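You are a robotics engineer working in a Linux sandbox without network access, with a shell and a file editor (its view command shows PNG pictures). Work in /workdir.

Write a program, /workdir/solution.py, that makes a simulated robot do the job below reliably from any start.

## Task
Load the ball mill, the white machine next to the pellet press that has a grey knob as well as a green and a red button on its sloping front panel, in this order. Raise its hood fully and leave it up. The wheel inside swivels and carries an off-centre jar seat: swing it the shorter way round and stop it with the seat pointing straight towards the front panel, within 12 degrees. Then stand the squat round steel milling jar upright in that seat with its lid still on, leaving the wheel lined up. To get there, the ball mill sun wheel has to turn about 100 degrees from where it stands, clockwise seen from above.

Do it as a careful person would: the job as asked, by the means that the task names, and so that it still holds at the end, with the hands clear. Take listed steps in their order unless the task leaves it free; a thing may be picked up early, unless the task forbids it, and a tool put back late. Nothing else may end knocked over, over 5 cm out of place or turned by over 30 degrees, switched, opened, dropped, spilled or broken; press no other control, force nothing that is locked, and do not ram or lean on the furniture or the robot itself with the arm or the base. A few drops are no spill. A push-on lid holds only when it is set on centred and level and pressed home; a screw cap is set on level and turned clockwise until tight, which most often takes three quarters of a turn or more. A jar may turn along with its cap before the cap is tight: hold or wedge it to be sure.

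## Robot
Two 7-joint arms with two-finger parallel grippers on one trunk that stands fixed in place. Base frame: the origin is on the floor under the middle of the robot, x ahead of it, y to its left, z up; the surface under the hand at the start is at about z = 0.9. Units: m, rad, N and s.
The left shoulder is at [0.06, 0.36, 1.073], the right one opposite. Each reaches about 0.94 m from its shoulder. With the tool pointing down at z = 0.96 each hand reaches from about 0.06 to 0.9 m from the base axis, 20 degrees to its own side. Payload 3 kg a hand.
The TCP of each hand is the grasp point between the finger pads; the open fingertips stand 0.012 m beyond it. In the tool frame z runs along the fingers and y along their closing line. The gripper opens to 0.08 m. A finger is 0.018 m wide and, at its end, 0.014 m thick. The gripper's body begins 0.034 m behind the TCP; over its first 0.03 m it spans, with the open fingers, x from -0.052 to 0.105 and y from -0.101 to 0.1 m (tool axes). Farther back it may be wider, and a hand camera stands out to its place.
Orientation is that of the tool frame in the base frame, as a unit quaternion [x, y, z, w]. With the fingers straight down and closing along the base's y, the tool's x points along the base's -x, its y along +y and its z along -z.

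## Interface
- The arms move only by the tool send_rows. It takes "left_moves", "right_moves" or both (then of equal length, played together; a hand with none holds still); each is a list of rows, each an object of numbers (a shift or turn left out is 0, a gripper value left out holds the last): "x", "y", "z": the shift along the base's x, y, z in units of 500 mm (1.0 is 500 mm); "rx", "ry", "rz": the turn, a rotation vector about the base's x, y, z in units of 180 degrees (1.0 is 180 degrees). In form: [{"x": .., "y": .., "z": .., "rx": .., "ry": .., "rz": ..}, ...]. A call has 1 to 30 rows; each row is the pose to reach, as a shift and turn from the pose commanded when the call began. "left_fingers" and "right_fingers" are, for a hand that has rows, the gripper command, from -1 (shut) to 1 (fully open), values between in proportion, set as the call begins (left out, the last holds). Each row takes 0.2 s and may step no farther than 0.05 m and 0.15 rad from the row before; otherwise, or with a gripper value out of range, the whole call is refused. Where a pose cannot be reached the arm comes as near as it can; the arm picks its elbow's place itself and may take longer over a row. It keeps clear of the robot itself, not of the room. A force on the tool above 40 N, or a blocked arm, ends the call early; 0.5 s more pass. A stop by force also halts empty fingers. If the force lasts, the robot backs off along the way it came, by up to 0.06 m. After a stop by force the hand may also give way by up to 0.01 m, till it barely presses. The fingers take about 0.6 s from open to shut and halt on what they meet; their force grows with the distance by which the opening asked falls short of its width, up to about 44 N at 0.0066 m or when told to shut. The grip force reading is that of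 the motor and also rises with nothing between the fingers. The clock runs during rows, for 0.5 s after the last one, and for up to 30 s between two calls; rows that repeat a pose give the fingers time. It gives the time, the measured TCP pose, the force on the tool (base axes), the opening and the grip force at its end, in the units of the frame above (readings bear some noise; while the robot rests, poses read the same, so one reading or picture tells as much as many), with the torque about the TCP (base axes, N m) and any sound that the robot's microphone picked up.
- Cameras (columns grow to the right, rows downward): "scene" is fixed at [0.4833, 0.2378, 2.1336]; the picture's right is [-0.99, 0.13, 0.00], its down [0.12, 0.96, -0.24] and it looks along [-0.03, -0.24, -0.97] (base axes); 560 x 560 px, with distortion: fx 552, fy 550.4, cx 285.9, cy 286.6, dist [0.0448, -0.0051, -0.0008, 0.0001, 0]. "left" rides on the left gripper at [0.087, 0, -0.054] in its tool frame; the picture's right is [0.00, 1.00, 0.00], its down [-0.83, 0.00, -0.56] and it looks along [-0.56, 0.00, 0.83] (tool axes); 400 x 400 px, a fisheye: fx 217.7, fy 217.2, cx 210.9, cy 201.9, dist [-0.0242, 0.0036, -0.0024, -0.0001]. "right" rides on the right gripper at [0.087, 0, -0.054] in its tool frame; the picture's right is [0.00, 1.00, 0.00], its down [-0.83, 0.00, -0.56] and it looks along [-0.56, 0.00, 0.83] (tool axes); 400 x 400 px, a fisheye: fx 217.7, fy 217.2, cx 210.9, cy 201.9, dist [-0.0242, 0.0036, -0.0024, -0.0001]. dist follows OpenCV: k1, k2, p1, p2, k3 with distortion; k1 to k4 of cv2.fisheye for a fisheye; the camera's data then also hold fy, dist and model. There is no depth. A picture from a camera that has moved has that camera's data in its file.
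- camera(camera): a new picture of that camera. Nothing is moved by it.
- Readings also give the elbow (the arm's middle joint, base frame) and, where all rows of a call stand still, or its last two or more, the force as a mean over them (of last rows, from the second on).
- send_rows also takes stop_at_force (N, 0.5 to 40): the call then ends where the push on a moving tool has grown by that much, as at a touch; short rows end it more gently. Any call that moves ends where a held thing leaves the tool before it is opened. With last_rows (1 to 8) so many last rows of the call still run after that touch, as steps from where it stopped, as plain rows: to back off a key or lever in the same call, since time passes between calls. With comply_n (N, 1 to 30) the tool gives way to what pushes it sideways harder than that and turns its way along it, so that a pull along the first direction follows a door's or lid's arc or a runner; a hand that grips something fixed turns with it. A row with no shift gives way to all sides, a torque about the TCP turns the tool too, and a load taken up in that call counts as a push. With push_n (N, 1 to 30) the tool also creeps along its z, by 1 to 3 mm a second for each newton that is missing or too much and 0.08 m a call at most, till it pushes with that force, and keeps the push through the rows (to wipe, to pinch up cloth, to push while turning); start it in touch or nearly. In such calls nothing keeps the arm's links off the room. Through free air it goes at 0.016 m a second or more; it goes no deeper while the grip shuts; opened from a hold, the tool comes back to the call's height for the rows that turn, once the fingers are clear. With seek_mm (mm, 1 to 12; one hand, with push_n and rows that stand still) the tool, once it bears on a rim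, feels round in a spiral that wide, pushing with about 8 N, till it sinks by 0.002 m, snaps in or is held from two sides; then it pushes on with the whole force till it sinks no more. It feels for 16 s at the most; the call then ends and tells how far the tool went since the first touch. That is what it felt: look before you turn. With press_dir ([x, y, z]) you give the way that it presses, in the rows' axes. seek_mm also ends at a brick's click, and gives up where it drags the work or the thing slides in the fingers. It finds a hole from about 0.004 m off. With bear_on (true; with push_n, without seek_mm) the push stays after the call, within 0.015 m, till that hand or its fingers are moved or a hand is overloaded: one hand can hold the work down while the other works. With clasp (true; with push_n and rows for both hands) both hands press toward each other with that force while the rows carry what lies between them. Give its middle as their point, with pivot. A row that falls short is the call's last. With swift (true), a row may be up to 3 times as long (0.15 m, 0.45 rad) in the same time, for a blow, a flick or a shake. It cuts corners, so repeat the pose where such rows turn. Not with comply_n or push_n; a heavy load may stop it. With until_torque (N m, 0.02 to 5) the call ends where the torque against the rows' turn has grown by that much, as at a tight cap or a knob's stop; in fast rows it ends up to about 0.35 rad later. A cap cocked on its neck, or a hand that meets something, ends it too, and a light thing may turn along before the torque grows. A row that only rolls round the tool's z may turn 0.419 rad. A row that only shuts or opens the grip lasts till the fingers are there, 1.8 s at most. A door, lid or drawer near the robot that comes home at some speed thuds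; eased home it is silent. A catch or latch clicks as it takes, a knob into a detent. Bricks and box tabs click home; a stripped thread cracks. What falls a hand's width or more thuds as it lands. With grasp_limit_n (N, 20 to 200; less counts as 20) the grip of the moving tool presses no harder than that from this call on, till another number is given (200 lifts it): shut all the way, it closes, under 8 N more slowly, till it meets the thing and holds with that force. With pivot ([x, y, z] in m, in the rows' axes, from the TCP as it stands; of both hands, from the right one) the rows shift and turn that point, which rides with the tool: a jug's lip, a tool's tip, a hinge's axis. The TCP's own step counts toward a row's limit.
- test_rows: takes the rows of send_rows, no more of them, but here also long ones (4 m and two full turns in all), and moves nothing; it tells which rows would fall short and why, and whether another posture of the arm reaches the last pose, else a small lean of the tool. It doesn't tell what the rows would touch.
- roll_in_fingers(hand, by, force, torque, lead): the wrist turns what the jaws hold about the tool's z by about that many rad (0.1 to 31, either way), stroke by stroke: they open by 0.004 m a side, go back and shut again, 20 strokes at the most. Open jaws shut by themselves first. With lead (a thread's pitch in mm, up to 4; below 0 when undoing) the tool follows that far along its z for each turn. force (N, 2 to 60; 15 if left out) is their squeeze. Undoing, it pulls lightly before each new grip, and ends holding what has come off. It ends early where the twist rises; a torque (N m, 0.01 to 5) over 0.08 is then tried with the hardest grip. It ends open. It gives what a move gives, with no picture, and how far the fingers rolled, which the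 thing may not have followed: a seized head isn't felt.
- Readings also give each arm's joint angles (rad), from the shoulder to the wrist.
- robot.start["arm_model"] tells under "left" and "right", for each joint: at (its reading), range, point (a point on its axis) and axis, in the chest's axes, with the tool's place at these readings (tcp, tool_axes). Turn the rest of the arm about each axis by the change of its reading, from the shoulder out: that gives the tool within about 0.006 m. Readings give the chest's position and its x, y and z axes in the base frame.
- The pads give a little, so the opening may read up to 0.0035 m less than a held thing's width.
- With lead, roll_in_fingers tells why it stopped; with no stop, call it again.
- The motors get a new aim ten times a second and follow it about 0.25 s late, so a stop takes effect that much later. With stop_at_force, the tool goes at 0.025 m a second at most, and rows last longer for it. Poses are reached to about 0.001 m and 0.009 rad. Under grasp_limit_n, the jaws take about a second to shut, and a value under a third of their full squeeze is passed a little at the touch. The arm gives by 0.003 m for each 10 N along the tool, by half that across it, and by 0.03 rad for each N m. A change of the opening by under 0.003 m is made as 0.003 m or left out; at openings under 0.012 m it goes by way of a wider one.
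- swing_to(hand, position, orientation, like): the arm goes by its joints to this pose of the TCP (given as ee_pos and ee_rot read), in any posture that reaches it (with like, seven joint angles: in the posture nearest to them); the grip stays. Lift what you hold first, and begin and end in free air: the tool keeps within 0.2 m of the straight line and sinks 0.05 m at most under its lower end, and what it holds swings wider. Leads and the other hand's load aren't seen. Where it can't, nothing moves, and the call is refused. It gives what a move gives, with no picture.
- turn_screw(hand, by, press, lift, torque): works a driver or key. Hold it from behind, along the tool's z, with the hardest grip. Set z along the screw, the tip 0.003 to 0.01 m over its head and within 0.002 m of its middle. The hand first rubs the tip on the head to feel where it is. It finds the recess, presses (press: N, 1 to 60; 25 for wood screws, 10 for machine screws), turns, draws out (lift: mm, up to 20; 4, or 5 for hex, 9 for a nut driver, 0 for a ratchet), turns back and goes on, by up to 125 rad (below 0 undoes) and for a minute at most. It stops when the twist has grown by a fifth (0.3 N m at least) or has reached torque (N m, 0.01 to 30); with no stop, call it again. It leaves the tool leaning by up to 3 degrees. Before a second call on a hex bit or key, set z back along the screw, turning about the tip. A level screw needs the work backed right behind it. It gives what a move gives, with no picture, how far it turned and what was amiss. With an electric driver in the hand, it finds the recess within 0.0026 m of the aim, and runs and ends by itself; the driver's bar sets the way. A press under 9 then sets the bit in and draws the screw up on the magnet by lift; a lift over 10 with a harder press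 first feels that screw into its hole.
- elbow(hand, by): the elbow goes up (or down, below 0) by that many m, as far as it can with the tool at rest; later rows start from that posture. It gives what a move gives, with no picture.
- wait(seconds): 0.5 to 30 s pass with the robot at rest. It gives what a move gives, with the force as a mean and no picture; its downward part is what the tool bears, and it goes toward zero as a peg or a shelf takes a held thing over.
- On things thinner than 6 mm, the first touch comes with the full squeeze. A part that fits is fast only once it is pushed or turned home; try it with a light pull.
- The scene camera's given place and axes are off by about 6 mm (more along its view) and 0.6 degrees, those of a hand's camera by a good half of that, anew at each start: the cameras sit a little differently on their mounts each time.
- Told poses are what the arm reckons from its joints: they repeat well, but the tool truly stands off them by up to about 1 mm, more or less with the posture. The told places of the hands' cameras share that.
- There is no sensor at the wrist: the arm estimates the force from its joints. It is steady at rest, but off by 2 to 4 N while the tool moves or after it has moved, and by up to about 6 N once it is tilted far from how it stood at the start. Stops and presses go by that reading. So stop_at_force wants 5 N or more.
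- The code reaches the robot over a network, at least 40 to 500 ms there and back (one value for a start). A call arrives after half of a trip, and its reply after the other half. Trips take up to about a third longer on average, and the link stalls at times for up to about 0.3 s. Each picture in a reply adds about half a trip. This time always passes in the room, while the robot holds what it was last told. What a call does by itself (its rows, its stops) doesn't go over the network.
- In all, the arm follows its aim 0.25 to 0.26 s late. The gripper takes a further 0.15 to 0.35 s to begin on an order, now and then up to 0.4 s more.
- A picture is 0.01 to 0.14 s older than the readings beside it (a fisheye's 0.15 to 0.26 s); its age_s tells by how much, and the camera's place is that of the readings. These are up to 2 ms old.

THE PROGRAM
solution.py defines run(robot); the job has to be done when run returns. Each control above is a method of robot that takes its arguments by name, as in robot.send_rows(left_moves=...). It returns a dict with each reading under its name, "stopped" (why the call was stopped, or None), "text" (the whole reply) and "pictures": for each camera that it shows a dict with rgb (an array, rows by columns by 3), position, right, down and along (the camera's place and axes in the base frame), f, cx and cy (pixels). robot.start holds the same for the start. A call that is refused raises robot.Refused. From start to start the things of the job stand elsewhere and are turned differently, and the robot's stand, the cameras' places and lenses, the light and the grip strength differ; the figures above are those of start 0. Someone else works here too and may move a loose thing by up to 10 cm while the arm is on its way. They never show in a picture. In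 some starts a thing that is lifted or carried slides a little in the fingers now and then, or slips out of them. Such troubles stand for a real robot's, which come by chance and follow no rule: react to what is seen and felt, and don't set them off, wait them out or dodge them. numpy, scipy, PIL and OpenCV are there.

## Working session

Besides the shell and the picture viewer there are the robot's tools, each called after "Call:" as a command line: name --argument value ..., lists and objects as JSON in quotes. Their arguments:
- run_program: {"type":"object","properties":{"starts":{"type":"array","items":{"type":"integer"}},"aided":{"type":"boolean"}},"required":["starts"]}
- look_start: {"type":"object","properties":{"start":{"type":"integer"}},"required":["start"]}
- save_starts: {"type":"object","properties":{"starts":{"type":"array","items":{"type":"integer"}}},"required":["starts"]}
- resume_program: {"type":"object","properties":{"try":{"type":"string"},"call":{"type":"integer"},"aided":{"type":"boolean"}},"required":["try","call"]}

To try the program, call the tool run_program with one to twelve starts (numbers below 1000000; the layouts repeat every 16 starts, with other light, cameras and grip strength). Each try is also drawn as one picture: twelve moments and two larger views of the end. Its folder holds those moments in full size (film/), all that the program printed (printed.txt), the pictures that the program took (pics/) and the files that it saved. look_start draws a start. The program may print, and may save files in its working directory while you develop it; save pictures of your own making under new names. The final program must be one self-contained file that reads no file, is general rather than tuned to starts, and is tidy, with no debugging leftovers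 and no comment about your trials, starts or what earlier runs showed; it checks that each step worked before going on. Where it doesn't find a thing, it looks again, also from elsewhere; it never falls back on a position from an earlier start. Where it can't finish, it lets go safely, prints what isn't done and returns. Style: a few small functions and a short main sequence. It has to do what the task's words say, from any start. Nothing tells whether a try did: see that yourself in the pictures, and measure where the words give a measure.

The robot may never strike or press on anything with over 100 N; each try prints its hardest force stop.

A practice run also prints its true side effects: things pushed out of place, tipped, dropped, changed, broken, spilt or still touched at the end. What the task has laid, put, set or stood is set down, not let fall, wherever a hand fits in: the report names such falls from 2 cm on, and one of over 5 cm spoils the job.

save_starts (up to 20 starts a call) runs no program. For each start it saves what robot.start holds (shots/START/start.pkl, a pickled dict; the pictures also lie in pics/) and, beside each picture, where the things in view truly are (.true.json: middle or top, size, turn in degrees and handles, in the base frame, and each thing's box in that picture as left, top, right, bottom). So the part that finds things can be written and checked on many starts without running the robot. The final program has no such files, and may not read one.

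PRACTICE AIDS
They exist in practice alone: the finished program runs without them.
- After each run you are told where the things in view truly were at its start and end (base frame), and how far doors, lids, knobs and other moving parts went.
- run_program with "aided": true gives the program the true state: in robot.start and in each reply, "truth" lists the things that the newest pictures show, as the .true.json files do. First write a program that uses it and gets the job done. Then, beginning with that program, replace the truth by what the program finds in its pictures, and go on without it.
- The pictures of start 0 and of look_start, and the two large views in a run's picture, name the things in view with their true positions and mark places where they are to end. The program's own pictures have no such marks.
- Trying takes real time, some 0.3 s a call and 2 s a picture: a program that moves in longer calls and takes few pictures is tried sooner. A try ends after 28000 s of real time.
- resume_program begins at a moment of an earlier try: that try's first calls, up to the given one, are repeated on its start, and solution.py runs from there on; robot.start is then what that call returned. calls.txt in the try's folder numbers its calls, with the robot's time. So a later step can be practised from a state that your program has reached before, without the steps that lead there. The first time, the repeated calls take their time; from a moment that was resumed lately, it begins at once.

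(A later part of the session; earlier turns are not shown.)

```bash
cd /workdir && cat src/a_see.py
```

```text
"""Load the ball mill: raise its hood, line the wheel up, stand the milling jar in the seat.

Lengths are in metres and angles in degrees. Things are found by laying their outlines over the pictures.
"""
from contextlib import suppress
from typing import NamedTuple

import cv2
import numpy as np
from scipy.optimize import least_squares
from scipy.spatial.transform import Rotation

BENCH = 0.9
UP = np.array([0.0, 0.0, 1.0])

# The mill in its own frame: origin on the floor under the wheel's axis, x from the front panel to the hinge.
WHEEL_RADIUS, WHEEL_TOP = 0.14, 1.09
SEAT_OFFSET, SEAT_BORE, SEAT_RADIUS, SEAT_TOP = 0.07, 0.034, 0.044, 1.13
WEIGHT_OFFSET, WEIGHT_RADIUS, WEIGHT_TOP = 0.08, 0.035, 1.115
CHAMBER_FLOOR = (-0.177, 0.188, 0.177, 1.07)  # front, back, half width, height
HOOD_RIM, HOOD_TOP = (-0.188, 0.198, 0.187, 1.105), (-0.188, 0.198, 0.187, 1.2)
HINGE = np.array([0.208, 0.0, 1.105])
HANDLE, HANDLE_WIDTH = np.array([-0.222, 0.0, 1.15]), 0.01
HOOD_STAYS, HOOD_BALANCED, HOOD_OPEN = 55, 74, 100
HOUSING = [(-0.205, 0.22, 0.2, 1.105), (-0.265, 0.22, 0.2, 1.045), (-0.285, 0.22, 0.2, 0.98)]

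# The jar, measured from the middle of its foot.
JAR_RADIUS, MOUTH_RADIUS, LID_RADIUS = 0.032, 0.0265, 0.035
FOOT_BEVEL, MOUTH_HEIGHT, JAR_HEIGHT = 0.003, 0.053, 0.07

# The robot in tool axes. Balls (x, y, z, radius) stand for the hand, and for the wrist of a left arm.
FULL_OPENING, FINGERTIP = 0.08, 0.012
WRIST, ARM_LENGTH = np.array([0.088, 0.0, -0.207]), 0.71
HAND_BALLS = np.array([(0, y, z, 0.03) for y in np.linspace(-0.075, 0.075, 7) for z in (-0.062, -0.09)]
                      + [(0, 0.045, 0, 0.012), (0, -0.045, 0, 0.012), (-0.033, 0, -0.06, 0.02),
                         (-0.033, 0, -0.08, 0.02), (0.087, 0, -0.058, 0.025), (0, 0, -0.14, 0.047)])
WRIST_BALLS = np.array([(0.088, 0, -0.207, 0.06), (0.088, -0.075, -0.207, 0.06), (0.19, 0, -0.25, 0.065)])

BODY_GRIP = 0.0445  # height of the TCP over the jar's foot with the pads just under the lid
LID_GRIP = MOUTH_HEIGHT + FINGERTIP + 0.0015  # and with the fingertips just over the mouth
CARRY_HEIGHT = SEAT_TOP + BODY_GRIP + 0.025
VIEW_HEIGHT = 1.2
LID_ALONE = 0.0555  # the opening at which the fingers hold the lid behind their pads
NUDGES = 0.0022 * np.array([(0, 0, 0), (1, 0, 0), (-1, 0, 0), (0, 1, 0), (0, -1, 0)])


class Trouble(Exception):
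    """The job cannot go on."""


# ---------------------------------------------------------------- geometry

def turn(axis, angle):
    return Rotation.from_euler(axis, angle, degrees=True).as_matrix()


def tool(yaw, pitch=90.0, roll=0.0):
    """Tool axes with the fingers `pitch` below level; with no roll the camera is on the robot's side."""
    return turn('z', yaw) @ turn('y', pitch - 90) @ turn('z', roll) @ np.diag([-1.0, 1.0, -1.0])


def dashes(points):
    """An outline is an array of short dashes, each a point on an edge and one just beside it."""
    return np.stack([points, points + 0.01 * np.gradient(points, axis=0, edge_order=2)], axis=1)


def circle(centre, radius, count=48, span=(0, 360)):
    a = np.radians(np.linspace(*span, count))
    return dashes(np.asarray(centre) + radius * np.stack([np.cos(a), np.sin(a), 0 * a], axis=1))


def rectangle(front, back, half, z):
    corners = np.array([[front, -half, z], [front, half, z], [back, half, z], [back, -half, z]])
    return np.vstack([dashes(np.linspace(corners[i - 1], corners[i], 26)[1:-1]) for i in range(4)])


class Mill(NamedTuple):
    x: float
    y: float
    yaw: float
    wheel: float  # how far the seat points anticlockwise of the front panel

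    def place(self, points):
        return np.asarray(points) @ turn('z', self.yaw).T + [self.x, self.y, 0]

    def local(self, points):
        return (np.asarray(points) - [self.x, self.y, 0]) @ turn('z', self.yaw)

    def on_wheel(self, points):
        return self.place(np.asarray(points) @ turn('z', self.wheel).T)

    def on_hood(self, points, angle):
        return self.place(HINGE + (np.asarray(points) - HINGE) @ turn('y', angle).T)

    def seat(self, z):
        return self.on_wheel([-SEAT_OFFSET, 0, z])

    def distance(self, points):
        """How far the points are from the housing."""
        p = self.local(points)
        return np.min([np.linalg.norm(p - np.clip(p, [front, -half, 0], [back, half, top]), axis=-1)
                       for front, back, half, top in HOUSING], axis=0)

    def over_wheel(self, points):
        return np.linalg.norm(self.local(points)[..., :2], axis=-1) < WHEEL_RADIUS

    def ground(self, point):
        """The point dropped onto what a jar would stand on there: the wheel or the bench."""
        return np.r_[point[:2], WHEEL_TOP if self.over_wheel(point) else BENCH]

    def chamber_outline(self):
        return self.place(np.vstack([circle([0, 0, WHEEL_TOP], WHEEL_RADIUS, 72), rectangle(*CHAMBER_FLOOR)]))

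    def seat_outline(self):
        return np.vstack([circle(self.seat(SEAT_TOP), radius) for radius in (SEAT_BORE, SEAT_RADIUS)])

    def outline(self):
        weight = circle(self.on_wheel([WEIGHT_OFFSET, 0, WEIGHT_TOP]), WEIGHT_RADIUS)
        return np.vstack([self.chamber_outline(), self.seat_outline(), weight])


def grid(centre, reach, step):
    """Points of a level square round `centre`."""
    a = np.arange(-reach, reach + step / 2, step)
    return centre + np.stack(np.meshgrid(a, a, [0.0]), axis=-1).reshape(-1, 3)


# ---------------------------------------------------------------- vision

def remount(picture, error):
    """The picture with its camera shifted and turned by `error` (six numbers, camera axes)."""
    axes = np.array([picture['right'], picture['down'], picture['along']])
    right, down, along = Rotation.from_rotvec(error[3:]).as_matrix() @ axes
    return dict(picture, position=picture['position'] + error[:3] @ axes, right=right, down=down, along=along)


def project(picture, points):
    """Pixels of base frame points, as column + 1j * row."""
    q = (points - picture['position']) @ np.array([picture['right'], picture['down'], picture['along']]).T
    side, depth, k = q[..., 0] + 1j * q[..., 1], q[..., 2], picture['dist']
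    if picture['model'] == 'fisheye':
        angle = np.arctan2(abs(side), depth)
        p = side / (abs(side) + 1e-12) * angle * np.polyval([*k[::-1], 1], angle ** 2)
    else:
        p = side / depth
        p = p * np.polyval([k[4], k[1], k[0], 1], abs(p) ** 2)
    return picture['f'] * p.real + picture['cx'] + 1j * (picture['fy'] * p.imag + picture['cy'])


def trace(picture, outline):
    """Pixels of an outline, its unit normals there, and which of them the camera can see."""
    ends = project(picture, outline)
    pixels, along = ends[..., 0], ends[..., 1] - ends[..., 0]
    height, width = picture['rgb'].shape[:2]
    seen = (pixels.real > 4) & (pixels.real < width - 5) & (pixels.imag > 4) & (pixels.imag < height - 5)
    if picture['model'] == 'fisheye':  # the lens's dark rim and the gripper's body hide the rest
        off = (pixels - picture['cx'] - 1j * picture['cy']) / picture['f']
        seen &= (abs(off) < 0.98) & (off.imag < 0.68 - 0.2 * off.real ** 2)
    return pixels, 1j * along / (abs(along) + 1e-12), seen


def sample(image, pixels):
    return image[np.clip(np.rint(pixels.imag).astype(int), 0, image.shape[0] - 1),
                 np.clip(np.rint(pixels.real).astype(int), 0, image.shape[1] - 1)]


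def agreement(picture, outlines):
    """For each outline, how much of it lies on edges that run its way: 1 for all, about 0 for none."""
    image = cv2.GaussianBlur(picture['rgb'].astype(np.float32), (0, 0), 1.0)
    slope = (cv2.Sobel(image, -1, 1, 0) + 1j * cv2.Sobel(image, -1, 0, 1)) / 8
    field = (slope ** 2).sum(2) / ((abs(slope) ** 2).sum(2) + 4)
    scores = []
    for start in range(0, len(outlines), 2000):
        pixels, normals, seen = trace(picture, np.asarray(outlines[start:start + 2000]))
        scores.append(((sample(field, pixels) / (normals ** 2 + 1e-12)).real * seen).mean(1))
    return np.concatenate(scores)


def best_match(picture, candidates, outline_of):
    scores = agreement(picture, [outline_of(candidate) for candidate in candidates])
    return candidates[scores.argmax()], scores.max()


def nearest_edges(picture, outline, reach):
    """The strongest edge within `reach` pixels of each dash, the dash's normal, and whether there is one."""
    pixels, normals, seen = trace(picture, outline)
    image = cv2.GaussianBlur(picture['rgb'].astype(np.float32), (0, 0), 0.7)
    offsets = np.arange(-reach - 1, reach + 1.01, 0.25)
    profile = 0
    for aside in (-1.5j, 0, 1.5j):
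        at = (pixels[:, None] + normals[:, None] * (offsets + aside)).astype(np.complex64)
        profile = profile + cv2.remap(image, at.real.copy(), at.imag.copy(), cv2.INTER_CUBIC) / 3
    contrast = np.linalg.norm(profile[:, 4:] - profile[:, :-4], axis=2)
    peak = contrast.argmax(1)
    found = seen & (peak > 0) & (peak < contrast.shape[1] - 1) & (contrast.max(1) > 4)
    return pixels + normals * offsets[peak + 2], normals, found


def refine(pictures, outline_of, guess, spread, calibrate=False):
    """Fit an outline's parameters, and if asked the camera's mounting error, to the pictures' edges."""
    count = len(guess)
    guess, spread = np.r_[guess, np.zeros(6)], np.r_[spread, [0.003] * 3, [0.005] * 3]
    free = count + 6 * calibrate

    def unpack(steps):
        values = guess + spread * np.r_[steps, np.zeros(len(guess) - free)]
        return values[:count], values[count:]

    def misfit(steps):
        values, error = unpack(steps)
        points = outline_of(values)[:, 0]
        return np.concatenate([((project(remount(picture, error), points) - at) / normals).real[found]
                               for picture, (at, normals, found) in zip(pictures, edges)] + [0.3 * steps])

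    steps = np.zeros(free)
    for reach in (8, 6, 4, 3, 2, 2):
        values, error = unpack(steps)
        edges = [nearest_edges(remount(picture, error), outline_of(values), reach) for picture in pictures]
        steps = least_squares(misfit, steps, loss='soft_l1', f_scale=0.5).x
    return unpack(steps)


def colours(picture, points):
    return sample(picture['rgb'], project(picture, points)).astype(float)


def spot_wheel(picture, mill):
    """The mill with its wheel turned as the brass counterweight opposite the seat shows, or None."""
    weight = grid(np.array([WEIGHT_OFFSET, 0, WEIGHT_TOP]), 0.03, 0.005)
    mills = [mill._replace(wheel=angle) for angle in range(-180, 180)]
    red, green, blue = colours(picture, np.array([m.on_wheel(weight) for m in mills])).transpose(2, 0, 1)
    brass = (np.minimum(red, green) > 1.5 * blue + 10).mean(1)
    return mills[brass.argmax()] if brass.max() > 0.4 else None


def spot_mill(picture):
    """Roughly where the mill stands, known by its wheel, or None."""
    rim = circle([0, 0, WHEEL_TOP], WHEEL_RADIUS)
    (x, y, _), score = best_match(picture, grid(np.array([0.65, 0.1, 0]), 0.35, 0.004), lambda spot: rim + spot)
    mill, _ = best_match(picture, [Mill(x, y, yaw, 0) for yaw in range(-40, 41)], Mill.chamber_outline)
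    return spot_wheel(picture, mill) if score > 0.55 else None


def measure_mill(pictures, mill):
    """The mill and the camera's mounting error that best fit the pictures, and how well the seat then agrees."""
    shifted = [mill._replace(x=x, y=y) for x, y, _ in grid(np.array([mill.x, mill.y, 0]), 0.036, 0.0015)]
    mill, _ = best_match(pictures[-1], shifted, Mill.chamber_outline)
    mill = spot_wheel(pictures[-1], mill) or mill
    mill, _ = best_match(pictures[-1], [mill._replace(wheel=mill.wheel + a) for a in range(-20, 21)], Mill.outline)
    values, error = refine(pictures, lambda v: Mill(*v).outline(), mill, [0.01, 0.01, 3, 6], calibrate=True)
    mill = Mill(*values)
    return mill, error, np.mean([agreement(remount(picture, error), [mill.seat_outline()]) for picture in pictures])


def spot_jar(picture, mill, near, reach, lidded=True):
    """The foot of the jar, known by its lid or its open mouth, level with `near` and within `reach`, or None."""
    top = circle(JAR_HEIGHT * UP, LID_RADIUS, 40) if lidded else circle(MOUTH_HEIGHT * UP, MOUTH_RADIUS, 40)
    spots = grid(near, reach, min(0.003, reach / 15))
    if mill.over_wheel(near):
        from_weight = np.linalg.norm(spots - mill.on_wheel([WEIGHT_OFFSET, 0, WHEEL_TOP]), axis=1)
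        spots = spots[mill.over_wheel(spots) & (from_weight > WEIGHT_RADIUS + JAR_RADIUS / 2)]
    else:
        spots = spots[mill.distance(spots) > JAR_RADIUS / 2]
    if len(spots) == 0:
        return None
    rough, _ = best_match(picture, spots, lambda spot: top + spot)
    foot, score = best_match(picture, grid(rough, 0.002, 0.0005), lambda spot: top + spot)
    shift, _ = refine([picture], lambda xy: top + foot + [*xy, 0], [0, 0], [0.005, 0.005])
    print('spot', lidded, foot + [*shift, 0], round(score, 2))
    return foot + [*shift, 0] if score > 0.66 else None


def spot_held_foot(picture, tcp, axes):
    """Where the foot of the held jar is from the TCP: it may have slid or swung between the pads."""
    facing = (-55, 55)
    shape = np.vstack([circle(JAR_HEIGHT * UP, LID_RADIUS), circle(MOUTH_HEIGHT * UP, LID_RADIUS, 24, facing),
                       circle(FOOT_BEVEL * UP, JAR_RADIUS, 24, facing)])

    def held(points, forward, down, swing):
        return tcp + ([forward, 0, down] + ((points - BODY_GRIP * UP) * [1, -1, -1]) @ turn('y', swing).T) @ axes.T

    poses = np.array([(x, z, 0) for x in np.arange(-0.01, 0.0101, 0.001) for z in np.arange(-0.002, 0.0051, 0.001)])
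    guess, score = best_match(picture, poses, lambda pose: held(shape, *pose))
    pose, _ = refine([picture], lambda pose: held(shape, *pose), guess, [0.002, 0.002, 1.5])
    print('held', pose, guess, round(score, 2))
    return held(np.zeros(3), *pose) - tcp


def spot_clutter(picture, near):
    """Where coloured things, such as the rack of tubes, stand round `near`."""
    points = grid(np.array([*near[:2], BENCH + 0.09]), 0.2, 0.008)
    rgb = colours(picture, points)
    return points[rgb.max(1) > 2 * rgb.min(1) + 25]
```

```bash
cd /workdir && cat src/b_act.py && cat src/z_log.py && cat mk.sh mkx.sh
```

```text
# ---------------------------------------------------------------- arms

class Arm:
    """One arm with its gripper and camera."""

    def __init__(self, robot, side):
        self.robot, self.side, self.reply = robot, side, robot.start
        self.outward = 1 if side == 'left' else -1
        self.shoulder = np.add(robot.start['chest position'], robot.start['arm_model'][side]['point'][1])
        self.camera_error = np.zeros(6)
        self.taken_from = None
        self.sounds = ''

    def read(self, name):
        return np.array(self.reply[f'{self.side}_{name}'])

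    @property
    def position(self):
        return self.read('ee_pos')

    @property
    def axes(self):
        return Rotation.from_quat(self.read('ee_rot')).as_matrix()

    def heading(self, position):
        away = position - self.shoulder
        return np.degrees(np.arctan2(away[1], away[0]))

    def reaches(self, position, pitch=90.0):
        wrist = position + tool(self.heading(position), pitch) @ WRIST
        return np.linalg.norm(wrist - self.shoulder) < ARM_LENGTH

    def within_reach(self, position):
        """The position, drawn in towards the shoulder as far as a hand that points down needs."""
        while not self.reaches(position):
            position = position - turn('z', self.heading(position)) @ [0.005, 0, 0]
        return position

    def rows(self, poses):
        rows = [np.r_[(position - self.position) / 0.5, Rotation.from_matrix(axes @ self.axes.T).as_rotvec() / np.pi]
                for position, axes in poses]
        return {f'{self.side}_moves': [dict(zip(('x', 'y', 'z', 'rx', 'ry', 'rz'), row.tolist())) for row in rows]}

    def can_follow(self, poses):
        return 'every row is in reach' in self.robot.test_rows(**self.rows(poses))['text']

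    def follow(self, poses, fingers=None, **options):
        """Play one row for each (position, axes); True if nothing stopped the arm."""
        if fingers is not None:
            options[f'{self.side}_fingers'] = 2 * fingers / FULL_OPENING - 1
        self.reply = self.robot.send_rows(**self.rows(poses), **options)
        self.sounds += str(self.reply.get('heard') or '')
        if self.reply['stopped'] or self.reply.get('heard'):
            print((self.reply['stopped'] or '')[:90], self.reply.get('heard'))
        return not self.reply['stopped']

    def try_move(self, position, axes=None, step=0.04, **options):
        """Go straight to a pose; True if the hand got there unhindered."""
        axes = self.axes if axes is None else axes
        for _ in range(6):
            shift, spin = position - self.position, Rotation.from_matrix(axes @ self.axes.T).as_rotvec()
            count = int(max(np.linalg.norm(shift) / step, np.linalg.norm(spin) / 0.12)) + 1
            poses = [(self.position + shift * part, Rotation.from_rotvec(spin * part).as_matrix() @ self.axes)
                     for part in np.arange(1, count + 1)[:25] / count]
            if not self.follow(poses, **options):
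                return False
            if count == len(poses):
                break
        return np.linalg.norm(position - self.position) < 0.005

    def move(self, position, axes=None, **options):
        """Go through free air to a pose, or as near to it as the arm can."""
        self.try_move(position, axes, **options)
        if self.reply['stopped']:
            raise Trouble(f'the {self.side} arm was stopped on its way')

    def rise(self, height, **options):
        self.move(self.within_reach(np.r_[self.position[:2], max(height, self.position[2])]), **options)

    def raise_elbow(self):
        self.reply = self.robot.elbow(hand=self.side, by=0.3)

    def grip(self, opening, **options):
        self.follow([(self.position, self.axes)] * 4, fingers=opening, **options)

    def holds(self, width):
        return abs(self.read('gripper_width') + 0.0005 - width) < 0.003

    def look(self):
        self.reply = self.robot.wait(seconds=0.5)
        return remount(self.robot.camera(camera=self.side)['pictures'][self.side], self.camera_error)

    def look_down(self, position, turned=0.0):
        position = self.within_reach(position)
        self.move(position, tool(self.heading(position) + turned))
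        return self.look()

    def park(self):
        """Lift the hand and draw it back to its own side, out of the scene camera's way."""
        spot = self.shoulder + [0.25, 0.18 * self.outward, 0.33]
        if np.linalg.norm(spot - self.position) > 0.01:
            self.rise(spot[2] - 0.04 if self.reaches(np.r_[self.position[:2], spot[2]]) else VIEW_HEIGHT)
            self.move(spot, tool(0))


def pictures_of(robot, arm, spots):
    """The scene camera's picture, then the hand camera's from each spot, for as long as more are wanted."""
    yield robot.camera(camera='scene')['pictures']['scene']
    for spot in spots:
        yield arm.look_down(np.array(spot))


# ---------------------------------------------------------------- finding the mill

def find_mill(robot, arm):
    for picture in pictures_of(robot, arm, [(0.45, 0.2, 1.42), (0.45, 0.0, 1.42), (0.55, 0.1, 1.36)]):
        mill = spot_mill(picture)
        if mill:
            arm.move(mill.place([-0.2, 0, 1.36]), tool(0))
            with suppress(Trouble):
                return survey(arm, mill, 1.26)
            arm.rise(1.36)
    raise Trouble('the ball mill was not found')


def survey(arm, mill, height=VIEW_HEIGHT):
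    """Measure the mill with the hand turned three ways, which also calibrates the hand's camera."""
    arm.grip(FULL_OPENING)
    for turns in ((75, -75, 0), (-50, 50, 15)):
        pictures = [arm.look_down(mill.place([-0.085, 0, height]), turned) for turned in turns]
        found, error, score = measure_mill(pictures, mill)
        print('survey', arm.side, np.array(found), arm.camera_error + error, round(score, 2))
        if score > 0.38:
            arm.camera_error = arm.camera_error + error
            return found
    raise Trouble('the wheel could not be measured')


# ---------------------------------------------------------------- the hood

def hood_angle(arm, mill):
    """How far the hood is open, seen from in front of the space that it sweeps."""
    arm.move(mill.place([-0.26, 0, 1.36]), tool(mill.yaw, 35), fingers=0)
    box = np.vstack([rectangle(*HOOD_RIM), rectangle(*HOOD_TOP)])
    resting = np.r_[np.arange(-2, 2, 0.5), np.arange(HOOD_STAYS - 10, HOOD_OPEN + 4, 0.5)]  # in between it falls shut
    angle, score = best_match(arm.look(), resting, lambda a: mill.on_hood(box, a))
    print(f'hood at {angle:.1f} degrees {score:.2f}')
    return angle


def lift_by_handle(arm, mill):
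    """Take the shut hood by its bar and lift it to where it balances, or as near to that as the arm reaches."""
    def pitch(angle):
        return 35 - 20 * angle / HOOD_BALANCED

    def pose(angle, back=0.0):
        axes = tool(mill.yaw, pitch(angle), -90)
        return mill.on_hood(HANDLE, angle) - back * axes[:, 2], axes

    arm.move(*pose(0, 0.07), fingers=0.04)
    if arm.try_move(*pose(0), step=0.01):
        arm.grip(0, grasp_limit_n=20)
    if arm.holds(HANDLE_WIDTH):
        end = max(a for a in range(HOOD_BALANCED + 1) if arm.reaches(pose(a)[0], pitch(a)))
        arm.follow([pose(a) for a in np.linspace(0, end, 31)[1:]])
        reached = min(range(end + 1), key=lambda a: np.linalg.norm(pose(a)[0] - arm.position))
        if reached < HOOD_STAYS:
            arm.follow([pose(a) for a in np.linspace(reached, 0, 31)[1:]])
    arm.grip(0.035)
    arm.move(arm.position - 0.07 * arm.axes[:, 2], step=0.02)


def push_hood(arm, mill, start):
    """The handle goes out of reach, so ease the hood on by its side's rim; True if its stop was felt."""
    rim = np.array([0.0, HOOD_RIM[2] - 0.004, HOOD_RIM[3]])

    def pose(angle):
        axes = tool(mill.yaw, 20)
        return mill.on_hood(rim, angle) - 0.018 * axes[:, 2], axes

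    start = min(start, HOOD_OPEN - 3)
    arm.move(*pose(start - 12), fingers=0)
    arm.move(*pose(start - 6), step=0.01)
    felt = (arm.follow([pose(a) for a in np.linspace(start - 6, HOOD_OPEN - 3, 26)[1:]])
            and not arm.follow([pose(a) for a in np.linspace(HOOD_OPEN - 3, HOOD_OPEN + 5, 26)[1:]], stop_at_force=10))
    arm.move(arm.position - 0.05 * arm.axes[:, 2])
    return felt


def raise_hood(arm, mill):
    at_stop = False
    for _ in range(7):
        angle = hood_angle(arm, mill)
        if at_stop and angle > HOOD_OPEN - 3:
            return
        if angle < HOOD_STAYS / 2:
            lift_by_handle(arm, mill)
        else:
            at_stop = push_hood(arm, mill, angle)
    raise Trouble('the hood would not go all the way up')


# ---------------------------------------------------------------- the wheel

def swing_wheel(arm, mill):
    """Put the fingertips into the seat and lead it round to the front by the shorter way."""
    def pose(angle, height=SEAT_TOP - 0.004):
        return mill._replace(wheel=angle).seat(height), tool(mill.yaw - 10, 75)

    start = (mill.wheel + 180) % 360 - 180
    arm.move(*pose(start, VIEW_HEIGHT - 0.01))
    arm.grip(0.028)
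    if arm.try_move(*pose(start), step=0.005, stop_at_force=8):
        play = 4 * np.sign(start)
        arm.follow([pose(a) for a in np.linspace(start, -play, 26)[1:]] + [pose(-play)] * 2 + [pose(0)])
    arm.rise(VIEW_HEIGHT, step=0.02)


def line_up_wheel(arm, mill):
    for _ in range(5):
        if abs(mill.wheel) < 5:
            return mill
        swing_wheel(arm, mill)
        mill = survey(arm, mill)
    raise Trouble('the wheel would not line up')


# ---------------------------------------------------------------- reaching the jar

def find_jar(robot, arm, mill, lidded=True):
    """The jar's foot and the clutter round it."""
    spots = [mill.place([x, y, 1.3]) for x, y in ((-0.25, -0.3), (-0.2, -0.45), (-0.3, -0.1), (-0.1, -0.1))]
    for picture in pictures_of(robot, arm, spots):
        jar = spot_jar(picture, mill, mill.place([-0.1, -0.2, BENCH]), 0.4, lidded)
        if jar is not None:
            return jar, spot_clutter(picture, jar)
    raise Trouble('the jar was not found standing upright')


def clearance(arm, foot, yaw, mill, clutter):
    """The least gap round the hand and wrist when they hold a jar at `foot`."""
    grasp = foot + BODY_GRIP * UP
    balls = np.vstack([grasp + HAND_BALLS[:, :3] @ tool(yaw).T,
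                       grasp + WRIST_BALLS[:, :3] * [1, arm.outward, 1] @ tool(arm.heading(foot)).T])
    gaps = mill.distance(balls)
    if len(clutter):
        offsets = balls[:, None] - clutter
        offsets[..., 2] = np.maximum(offsets[..., 2] - 0.035, 0)
        gaps = np.minimum(gaps, np.linalg.norm(offsets, axis=2).min(1))
    return (gaps - np.r_[HAND_BALLS[:, 3], WRIST_BALLS[:, 3]]).min()


def best_grasp(arm, foot, mill, clutter, tested=True):
    """The gap and the hand's axes for the roomiest grasp at `foot`; plenty of room counts as 0.03."""
    yaws = arm.heading(foot) + np.array(sorted(range(-100, 101, 5), key=abs))
    gaps = np.array([min(clearance(arm, foot, yaw, mill, clutter), 0.03) for yaw in yaws])
    if arm.reaches(foot + 0.15 * UP):
        for k in np.argsort(-gaps, kind='stable')[:24:3]:
            if not tested or arm.can_follow([(foot + height * UP, tool(yaws[k])) for height in (0.15, BODY_GRIP)]):
                return gaps[k], tool(yaws[k])
    return -1.0, None


def choose_arm(arms, jar, mill, clutter):
    """An arm that can take the jar, if possible one that also reaches the seat."""
    def merit(arm):
        gap, _ = best_grasp(arm, jar, mill, clutter)
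        return gap > 0.002, arm.reaches(mill.seat(CARRY_HEIGHT)), min(gap, 0.012)
    return max(arms, key=merit)


def hover(arm, mill, near, lidded=True):
    """Bring the hand over the jar, looking as it goes; the jar's foot and the hand's axes, or None twice."""
    picture = arm.look_down(near * [1, 1, 0] + max(VIEW_HEIGHT + 0.03, near[2] + 0.16) * UP)
    jar = spot_jar(picture, mill, near, 0.14, lidded)
    gap, axes = (-1.0, None) if jar is None else best_grasp(arm, jar, mill, spot_clutter(picture, jar))
    print('grasp', arm.side, jar, gap)
    if gap < 0:
        return None, None
    arm.move(arm.within_reach(np.r_[jar[:2], max(jar[2] + 0.15, VIEW_HEIGHT - 0.03)]), axes)
    arm.raise_elbow()
    arm.move(jar + 0.15 * UP, axes)
    return spot_jar(arm.look(), mill, jar, 0.02, lidded), axes


def close_on(arm, foot, axes, height):
    """Lower the open fingers round the jar and shut them `height` over its foot."""
    arm.move(foot + 0.11 * UP, axes, fingers=FULL_OPENING)
    if arm.try_move(foot + height * UP, axes, step=0.004, stop_at_force=8):
        arm.grip(0, grasp_limit_n=200)


# ---------------------------------------------------------------- moving the jar

def carry(arm, position, axes):
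    """Move with the jar; a jolt as it slides stops the arm, which then grips afresh. False once it is lost."""
    for _ in range(3):
        if not arm.holds(2 * JAR_RADIUS):
            return False
        if arm.try_move(position, axes, step=0.02, fingers=0):
            return arm.holds(2 * JAR_RADIUS)
    return False


def pick_jar(arm, mill, near):
    """Take the jar by its body and lift it higher than the mill's rim."""
    jar, axes = hover(arm, mill, near)
    if jar is None:
        return False
    close_on(arm, jar, axes, BODY_GRIP)
    if not arm.holds(2 * JAR_RADIUS):
        arm.grip(FULL_OPENING)
        return False
    arm.taken_from = jar, axes
    return (carry(arm, np.r_[jar[:2], min(jar[2] + 0.15, CARRY_HEIGHT)], axes)
            and carry(arm, arm.within_reach(np.r_[jar[:2], CARRY_HEIGHT]), axes))


def set_down(arm, foot, axes):
    """Stand the jar at `foot` and open the fingers."""
    path = [np.r_[arm.position[:2], CARRY_HEIGHT], np.r_[foot[:2], CARRY_HEIGHT], foot + (BODY_GRIP + 0.018) * UP]
    if all(carry(arm, arm.within_reach(position), axes) for position in path):
        arm.try_move(foot + (BODY_GRIP - 0.001) * UP, axes, step=0.0015, stop_at_force=14)
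        arm.grip(FULL_OPENING)


def hand_over(arm, arms, mill, clutter):
    """Stand the jar on the bench in front of the mill, where the other arm can take it."""
    spots = [mill.place([-0.345, y, BENCH]) for y in np.arange(-0.3, -0.1, 0.02)]
    foot = max(spots, key=lambda spot: min(best_grasp(a, spot, mill, clutter, tested=False)[0] for a in arms))
    gap, axes = best_grasp(arm, foot, mill, clutter)
    if gap > 0:
        set_down(arm, foot, axes)


def seat_jar(arm, mill):
    """Lower the jar into the seat until the fingertips are nearly on its rim, and let go."""
    axes = tool(arm.heading(mill.seat(0)))
    if not carry(arm, mill.seat(CARRY_HEIGHT), axes):
        return
    foot = spot_held_foot(arm.look(), arm.position, arm.axes)
    for nudge in NUDGES:
        aim = mill.seat(0) + (axes @ (1.5 * nudge) - foot) * [1, 1, 0]
        if not carry(arm, aim + CARRY_HEIGHT * UP, axes):
            return
        arm.try_move(aim + (SEAT_TOP + FINGERTIP + 0.0015) * UP, axes, step=0.002, stop_at_force=10)
        if arm.holds(2 * JAR_RADIUS) and arm.position[2] < SEAT_TOP + BODY_GRIP - 0.02:
            return arm.grip(FULL_OPENING)


def jar_is_seated(arm, mill):
    """Whether the jar is seen in the seat, with its lid, and the seat still at the front."""
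    arm.rise(VIEW_HEIGHT + 0.03, step=0.02)
    for turned in (0, 50, -50):
        picture = arm.look_down(mill.seat(VIEW_HEIGHT + 0.03), turned)
        jar = spot_jar(picture, mill, mill.seat(WHEEL_TOP), 0.008)
        print('bore', agreement(picture, [circle(mill.seat(SEAT_TOP), SEAT_BORE)]))
        if jar is not None:
            return np.linalg.norm(jar - mill._replace(wheel=0).seat(WHEEL_TOP)) < SEAT_OFFSET * np.radians(11)
    return False


# ---------------------------------------------------------------- a lid that comes off as the jar slips

def lay_lid_on(robot, arm, mill):
    """Find the open jar and let the lid that stayed in the fingers down on it; the jar's foot."""
    jar, axes = hover(arm, mill, mill.ground(arm.position), lidded=False)
    if jar is None:
        arm.park()
        jar, axes = hover(arm, mill, find_jar(robot, arm, mill, lidded=False)[0], lidded=False)
    if jar is None:
        raise Trouble('the jar slipped out from under its lid and cannot be reached')
    arm.move(jar + (LID_GRIP + 0.015) * UP, axes)
    arm.try_move(jar + LID_GRIP * UP, axes, step=0.002, stop_at_force=8)
    arm.grip(FULL_OPENING)
    return jar


def press_lid(arm, mill, jar):
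    """Take the lid that lies on the jar, centre it and press, feeling round the middle until it snaps home."""
    axes = arm.axes
    arm.move(jar + 0.15 * UP, axes, step=0.02)
    lid = spot_jar(arm.look(), mill, jar, 0.03)
    if lid is not None:
        close_on(arm, lid, axes, LID_GRIP)
    for nudge in NUDGES:
        if arm.holds(2 * LID_RADIUS) and lid_is_off(arm):
            arm.move(np.r_[arm.position[:2], jar[2] + LID_GRIP + 0.003], axes)
            arm.move(jar + axes @ nudge + (LID_GRIP + 0.003) * UP, axes)
            arm.try_move(arm.position - 0.02 * UP, axes, step=0.001, stop_at_force=36)
    arm.move(np.r_[arm.position[:2], jar[2] + LID_GRIP], axes)
    arm.grip(FULL_OPENING)
    if lid_is_off(arm):
        raise Trouble('the lid came off as the jar slipped and would not go back on')


def lid_is_off(arm):
    return arm.sounds.rfind('pop') > arm.sounds.rfind('snap')


# ---------------------------------------------------------------- the job

def load_jar(robot, arms, mill):
    left, right = arms
    for _ in range(7):
        left.park()
        jar, clutter = find_jar(robot, right, mill)
        right.park()
        arm = choose_arm(arms, jar, mill, clutter)
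        if arm is right:
            mill = survey(right, mill)
        if pick_jar(arm, mill, jar):
            if arm.reaches(mill.seat(CARRY_HEIGHT)):
                seat_jar(arm, mill)
            else:
                hand_over(arm, arms, mill, clutter)
        if arm.holds(2 * JAR_RADIUS):
            set_down(arm, *arm.taken_from)
        if lid_is_off(arm):
            jar = lay_lid_on(robot, arm, mill) if arm.holds(LID_ALONE) else mill.ground(arm.position)
            press_lid(arm, mill, jar)
        done = mill.over_wheel(arm.position) and jar_is_seated(arm, mill)
        arm.park()
        if done:
            return
        mill = line_up_wheel(left, survey(left, mill))
    raise Trouble('the jar could not be stood in the seat')


def let_go(arm):
    """Put down what the hand still holds, where it was taken from, and withdraw."""
    with suppress(Trouble, arm.robot.Refused):
        if arm.holds(2 * JAR_RADIUS):
            set_down(arm, *arm.taken_from)
        if arm.holds(LID_ALONE):
            foot, axes = arm.taken_from
            arm.rise(CARRY_HEIGHT)
            arm.move(np.r_[foot[:2], arm.position[2]], axes)
            arm.try_move(foot + FINGERTIP * UP, axes, step=0.004, stop_at_force=8)
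        arm.grip(FULL_OPENING)
        arm.park()


def run(robot):
    arms = left, right = Arm(robot, 'left'), Arm(robot, 'right')
    to_do = ['raising the hood', 'lining up the wheel', 'standing the jar in the seat']
    try:
        left.park()
        right.park()
        mill = find_mill(robot, left)
        raise_hood(left, mill)
        to_do.pop(0)
        mill = line_up_wheel(left, mill)
        to_do.pop(0)
        load_jar(robot, arms, mill)
        print('Done: the hood is up and the jar stands in the seat at the front.')
    except (Trouble, robot.Refused) as trouble:
        print(f'Not done: {", ".join(to_do)} ({trouble}).')
        for arm in arms:
            let_go(arm)


_run = run
class _Spy:
    def __init__(s, robot):
        s.r, s.start, s.Refused, s.log = robot, robot.start, robot.Refused, []
    def __getattr__(s, name):
        def call(**kw):
            out = getattr(s.r, name)(**kw)
            rec = {k: v for k, v in out.items() if k != 'pictures'}
            rec['call'], rec['kw'] = name, kw
            s.log.append(rec)
            return out
        return call
def run(robot):
    import pickle, builtins
    np.set_printoptions(precision=4, suppress=True, linewidth=200)
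    spy = _Spy(robot); lines = []
    globals()['print'] = lambda *a: lines.append(f'[{len(spy.log)}] ' + ' '.join(map(str, a)))
    try: _run(spy)
    finally:
        pickle.dump(spy.log, open('log.pkl', 'wb'))
        open('notes.txt', 'w').write('\n'.join(lines) + '\n')
#!/bin/sh
cd /workdir
if [ "$1" = final ]; then cat src/a_see.py src/b_act.py > solution.py; else cat src/a_see.py src/b_act.py src/z_log.py > solution.py; fi
python3 -c "import ast;ast.parse(open('solution.py').read())"
#!/bin/sh
# experiment build: library + experiment's run + spy
cd /workdir
cat src/a_see.py src/b_act.py $1 src/z_log.py > solution.py
python3 -c "import ast;ast.parse(open('solution.py').read())"
```

```bash
cd /workdir && ls runs | tail -20 && python3 dev/lg.py runs/032_start30 20 40; ls runs/032_start30 runs/032_start30/film; cat runs/032_start30/notes.txt; cat dev/lg.py; cat dev/sum.py
```

```text
031_start11
031_start12
031_start13
031_start15
031_start2
031_start4
031_start5
031_start7
031_start8
031_start9
032_start13
032_start15
032_start16
032_start19
032_start22
032_start27
032_start28
032_start29
032_start30
032_start33
20 37 send l [0.3828 0.0306 1.1906] F [0.7 0.  1.7] w 0.0399 el [-0.12  0.34  1.35] [14, 0.0]  
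21 39 send l [0.4398 0.0307 1.1497] F [-1.7 -0.6  2.5] w 0.0399 el [-0.07  0.29  1.36] [7]  
22 42 send l [0.4397 0.0308 1.1495] F [-1.7 -0.8  2.4] w 0.0098 el [-0.07  0.29  1.36] [4, 20, -1.0]  
23 49 send l [0.7719 0.0309 1.5269] F [-5.3  1.3  0.6] w 0.0098 el [0.28 0.24 1.27] [30]  
24 51 send l [0.771  0.0313 1.5275] F [-2.8 -0.4  4.6] w 0.0347 el [0.28 0.24 1.28] [4, -0.12]  
25 53 send l [0.7043 0.0308 1.5472] F [-1.2 -0.9  3.5] w 0.035 el [0.21 0.3  1.35] [4]  
26 57 send l [0.4029 0.0308 1.3585] F [-0.6 -0.7  1. ] w 0.0 el [-0.11  0.32  1.35] [14, -1.0]  
28 cam left [('jar', [0.36, -0.323, 0.926], 0)] [100.0]
29 62 send l [0.747  0.2131 1.2902] F [-0.9 -1.   1.8] w 0.0 el [0.16 0.38 1.38] [10, -1.0]  
30 64 send l [0.7665 0.2155 1.3009] F [-1.5 -0.9  1.9] w 0.0 el [0.18 0.4  1.37] [3]  
31 70 send l [0.8726 0.2088 1.3244] F [-2.6 -1.8  1.5] w 0.0 el [0.3  0.41 1.3 ] [25] stopped in row 25  
32 71 send l [0.8258 0.2112 1.3391] F [-1.4 -1.1  1.9] w 0.0 el [0.25 0.42 1.33] [2]  
33 74 send l [0.4029 0.0309 1.3596] F [-0.3 -0.4  2.2] w 0.0 el [0.12 0.48 1.37] [12, -1.0]  
35 cam left [('jar', [0.36, -0.323, 0.926], 0)] [100.0]
36 80 send l [0.8159 0.207  1.3205] F [-1.6 -1.5  2.2] w 0.0 el [0.26 0.46 1.31] [12, -1.0] stopped in row 12  
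37 82 send l [0.816  0.2073 1.3203] F [-1.9 -1.1  2.3] w 0.0801 el [0.26 0.46 1.31] [4, 1.0]  
38 84 send l [0.6788 0.2347 1.3197] F [-1.  -1.4  2. ] w 0.0801 el [0.13 0.51 1.36] [4]  
39 88 send l [0.3098 0.5394 1.4041] F [-0.6 -0.5  1.9] w 0.0801 el [-0.01  0.58  1.3 ] [13]  
40 89 send r [ 0.3109 -0.5395  1.4022] F [-0.9 -1.4  1.7] w 0.0801 el [-0.06 -0.36  1.38] [4, 1.0]  
runs/032_start30:
calls.txt
film
film.png
log.pkl
notes.txt
pics
printed.txt
solution.py

runs/032_start30/film:
00_0s.png
01_7s.png
02_14s.png
03_23s.png
04_28s.png
05_39s.png
06_49s.png
07_64s.png
08_70s.png
09_76s.png
10_88s.png
11_89s.png
[16] survey left [  0.6618   0.0307  -0.0075 100.2583] [ 0.0038 -0.     -0.0006 -0.0076 -0.0001  0.0044] 0.66
[19] hood at -0.5 degrees 0.75
[28] hood at 71.5 degrees 0.67
[31] stopped in row 25 (left hand): the arm was blocked (forearm on something outside); the com None
[35] hood at 99.0 degrees 0.76
[36] stopped in row 12 (left hand): the arm was blocked (forearm on something outside); the com None
[36] Not done: raising the hood, lining up the wheel, standing the jar in the seat (the left arm was stopped on its way).
import pickle,sys,numpy as np
np.set_printoptions(precision=4,suppress=True,linewidth=220)
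L=pickle.load(open(sys.argv[1]+'/log.pkl','rb'))
a=int(sys.argv[2]) if len(sys.argv)>2 else 1; b=int(sys.argv[3]) if len(sys.argv)>3 else len(L)
for i,r in enumerate(L,1):
    if not a<=i<=b: continue
    kw=r['kw']
    if r['call']=='camera':
        print(i,'cam',kw['camera'],[ (t['name'][8:],t.get('centre'),t.get('tilt')) for t in r.get('truth',[]) if 'milling' in t['name']],[t['now'] for t in r.get('truth',[]) if 'sun wheel' in t['name']]); continue
    if r['call']=='wait': continue
    if r['call']=='test_rows': print(i,'test',r['text'][:80]); continue
    s='right' if 'right_moves' in kw or kw.get('hand')=='right' else 'left'
    o={k:(len(v) if k.endswith('moves') else (round(v,2) if isinstance(v,float) else v)) for k,v in kw.items()}
    print(i,f"{r['t']:.0f}",r['call'][:4],s[0],np.array(r[s+'_ee_pos']),'F',np.round(r[s+'_ft_force'],1),'w',r[s+'_gripper_width'],'el',np.round(r[s+'_elbow'],2),list(o.values()),(r['stopped'] or '')[:18], r.get('heard') or '')
import sys,glob,re
for p in sys.argv[1:]:
  for run in sorted(glob.glob(f'runs/{p}_*'),key=lambda r:int(r.split('start')[1])):
    out=[]
    for l in open(run+'/notes.txt'):
        m=re.match(r'\[(\d+)\] (.*)',l.strip())
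        if not m: continue
        s=m[2]; w=s.split()
        if w[0]=='survey': a=re.findall(r'\[([^\]]*)\]',s); out.append(f"S{w[1][0]}({float(a[0].split()[3]):.1f},{w[-1]})")
        elif w[0]=='hood': out.append(f"H{w[2]}/{w[-1]}")
        elif w[0]=='spot': out.append(f"{'j' if w[1]=='True' else 'o'}{w[-1]}")
        elif w[0]=='grasp': out.append(f"G{w[1][0]}{float(w[-1]):.3f}")
        elif w[0]=='held': a=re.findall(r'\[([^\]]*)\]',s)[0].split(); out.append(f"held({float(a[0])*1e3:.1f},{float(a[1])*1e3:.1f},{float(a[2]):.1f};{w[-1]})")
        elif w[0]=='bore': out.append('bore'+s[6:10])
        elif 'changed by as much' in s: out.append(f'[{m[1]}]touch'+('' if w[-1]=='None' else ':'+w[-1]))
        else: out.append(f'[{m[1]}]'+s[:100 if w[0]!='Done:' else 4])
    print(run[5:],' '.join(out))
```

```bash
cd /workdir && python3 dev/lg.py runs/032_start19 20 40; cat runs/032_start19/notes.txt; cat dev/ds.py; cat dev/kin.py
```

```text
20 42 send l [0.4316 0.2275 1.1901] F [ 3.6  0.4 -1. ] w 0.0399 el [-0.15  0.39  1.32] [14, 0.0]  
21 44 send l [0.4886 0.229  1.1503] F [ 3.3 -0.3 -0.2] w 0.0399 el [-0.08  0.33  1.37] [7]  
22 48 send l [0.4885 0.229  1.1501] F [ 3.5 -0.4 -0.4] w 0.0099 el [-0.08  0.33  1.37] [4, 20, -1.0]  
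23 55 send l [0.8358 0.2288 1.5288] F [ 1.2  0.4 -2.6] w 0.0099 el [0.28 0.32 1.32] [30]  
24 57 send l [0.8351 0.2286 1.5307] F [ 3.  -0.6  2. ] w 0.0347 el [0.28 0.32 1.32] [4, -0.12]  
25 58 send l [0.7684 0.2284 1.5472] F [2.5 1.1 0.2] w 0.0349 el [0.19 0.34 1.37] [4]  
26 62 send l [0.4507 0.2282 1.3598] F [ 3.1 -0.6 -0.8] w 0.0 el [-0.14  0.37  1.33] [14, -1.0]  
28 cam left [('jar', [0.41, -0.133, 0.926], 0)] [100.0]
29 67 send l [0.7966 0.412  1.2927] F [ 3.2 -0.7 -1. ] w 0.0 el [0.2  0.35 1.37] [10, -1.0]  
30 68 send l [0.8172 0.4125 1.2999] F [ 2.9 -0.3  0.3] w 0.0 el [0.21 0.34 1.36] [3]  
31 74 send l [0.9271 0.4123 1.3177] F [3.3 0.1 0. ] w 0.0 el [0.32 0.34 1.27] [25]  
32 78 send l [0.9381 0.4123 1.3156] F [3.5 0.4 0. ] w 0.0011 el [0.33 0.34 1.26] [25, 10] stopped in row 12  
33 79 send l [0.8917 0.4114 1.3329] F [ 3.8 -0.3  0. ] w 0.0 el [0.28 0.34 1.31] [2]  
34 82 send l [0.4498 0.2291 1.3598] F [2.4 0.9 0.5] w 0.0 el [-0.1   0.46  1.34] [12, -1.0]  
36 cam left [('jar', [0.41, -0.133, 0.926], 0)] [100.0]
37 87 send l [0.724  0.1599 1.1909] F [0.1 0.3 0.7] w 0.0 el [0.21 0.29 1.36] [9]  
38 89 send l [0.7239 0.1598 1.1904] F [ 0.6  0.5 -0.9] w 0.0279 el [0.21 0.29 1.36] [4, -0.3]  
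39 92 send l [0.7226 0.1596 1.1262] F [1.7 0.8 0.4] w 0.0279 el [0.21 0.28 1.35] [13, 8]  
40 99 send l [0.6405 0.2293 1.125 ] F [ 1.2 -0.4 -1.3] w 0.0279 el [0.13 0.35 1.39] [28]  
[16] survey left [  0.7108   0.2289   0.1476 100.0462] [-0.0005  0.0027  0.005   0.002  -0.0002  0.0006] 0.67
[19] hood at -0.5 degrees 0.70
[28] hood at 72.0 degrees 0.70
[32] stopped in row 12 (left hand): the force on the tool passed its limit at 40 N (the reading None
[36] hood at 103.0 degrees 0.81
[51] survey left [ 0.7106  0.2288 -0.2907  2.8832] [-0.0007  0.0023  0.0055  0.0008 -0.     -0.0026] 0.77
[54] spot True [ 0.4177 -0.1266  0.9   ] 0.99
[59] spot True [ 0.4086 -0.1331  0.9   ] 0.96
[60] grasp left [ 0.4086 -0.1331  0.9   ] 0.03
[65] spot True [ 0.4099 -0.1335  0.9   ] 0.85
[73] held [-0.0009  0.0004  0.2703] [-0.001  0.     0.   ] 0.49
[81] spot True [0.6412 0.2268 1.09  ] 0.83
[81] bore [0.3359]
[83] Done: the hood is up and the jar stands in the seat at the front.
"""offline access to the pictures of spied runs"""
import sys; sys.path.insert(0,'/workdir/dev')
import cam, pickle, glob, re, builtins
exec(open('/workdir/src/a_see.py').read())
np.set_printoptions(precision=4,suppress=True,linewidth=200)
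def pics(run):
    L=pickle.load(open(f'{run}/log.pkl','rb')); F=sorted(f for f in glob.glob(f'{run}/pics/*.png') if '/000_' not in f)
    C=[i for i,r in enumerate(L) if r['call']=='camera']
    out={}
    for i,f in zip(C,F[-len(C):]):
        assert L[i]['kw']['camera'] in f
        out[i+1]=(f,{t['name']:t for t in L[i].get('truth',[])},L[i-1])
    return out
def notes(run):
    return [(int(m[1]),m[2]) for m in (re.match(r'\[(\d+)\] (.*)',l) for l in open(f'{run}/notes.txt')) if m]
def arrays(s): return [np.array(a.split(),float) for a in re.findall(r'\[([-\d.e+ ]+)\]',s)]
def state(run,n,side):
    """mill and camera error known before call n"""
    mill=None; err=np.zeros(6)
    for k,s in notes(run):
        if k<n and s.startswith('survey'):
            a=arrays(s); mill=Mill(*a[0])
            if side in s: err=a[1]
    return mill,err
import numpy as np, pickle
from scipy.spatial.transform import Rotation as Rot
from scipy.optimize import least_squares
M=pickle.load(open('/workdir/shots/0/start.pkl','rb'))['arm_model']
CH=np.array([0,0,1.073])
def fk(hand,q):
    m=M[hand]; R=np.eye(3); t=np.zeros(3); pts=[]
    for i in range(7):
        a=np.array(m['axis'][i]);a=a/np.linalg.norm(a); p=np.array(m['point'][i]); pts.append(R@p+t+CH)
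        Ri=Rot.from_rotvec(a*(q[i]-m['at'][i])).as_matrix()
        t=t+R@(p-Ri@p); R=R@Ri
    return R@m['tcp']+t+CH, R@np.array(m['tool_axes']).T, pts
def ik(hand,p,R,q0=None,margin=0.05):
    m=M[hand]; lo,hi=np.array(m['range']).T; lo=lo+margin;hi=hi-margin
    q0=np.clip(m['at'] if q0 is None else q0,lo+1e-3,hi-1e-3)
    def f(q):
        a,B,_=fk(hand,q); return np.r_[a-p,0.3*Rot.from_matrix(B@R.T).as_rotvec(),0.002*(q-q0)]
    r=least_squares(f,q0,bounds=(lo,hi)); return r.x,np.linalg.norm(r.fun[:3]),np.linalg.norm(r.fun[3:6])/0.3
```

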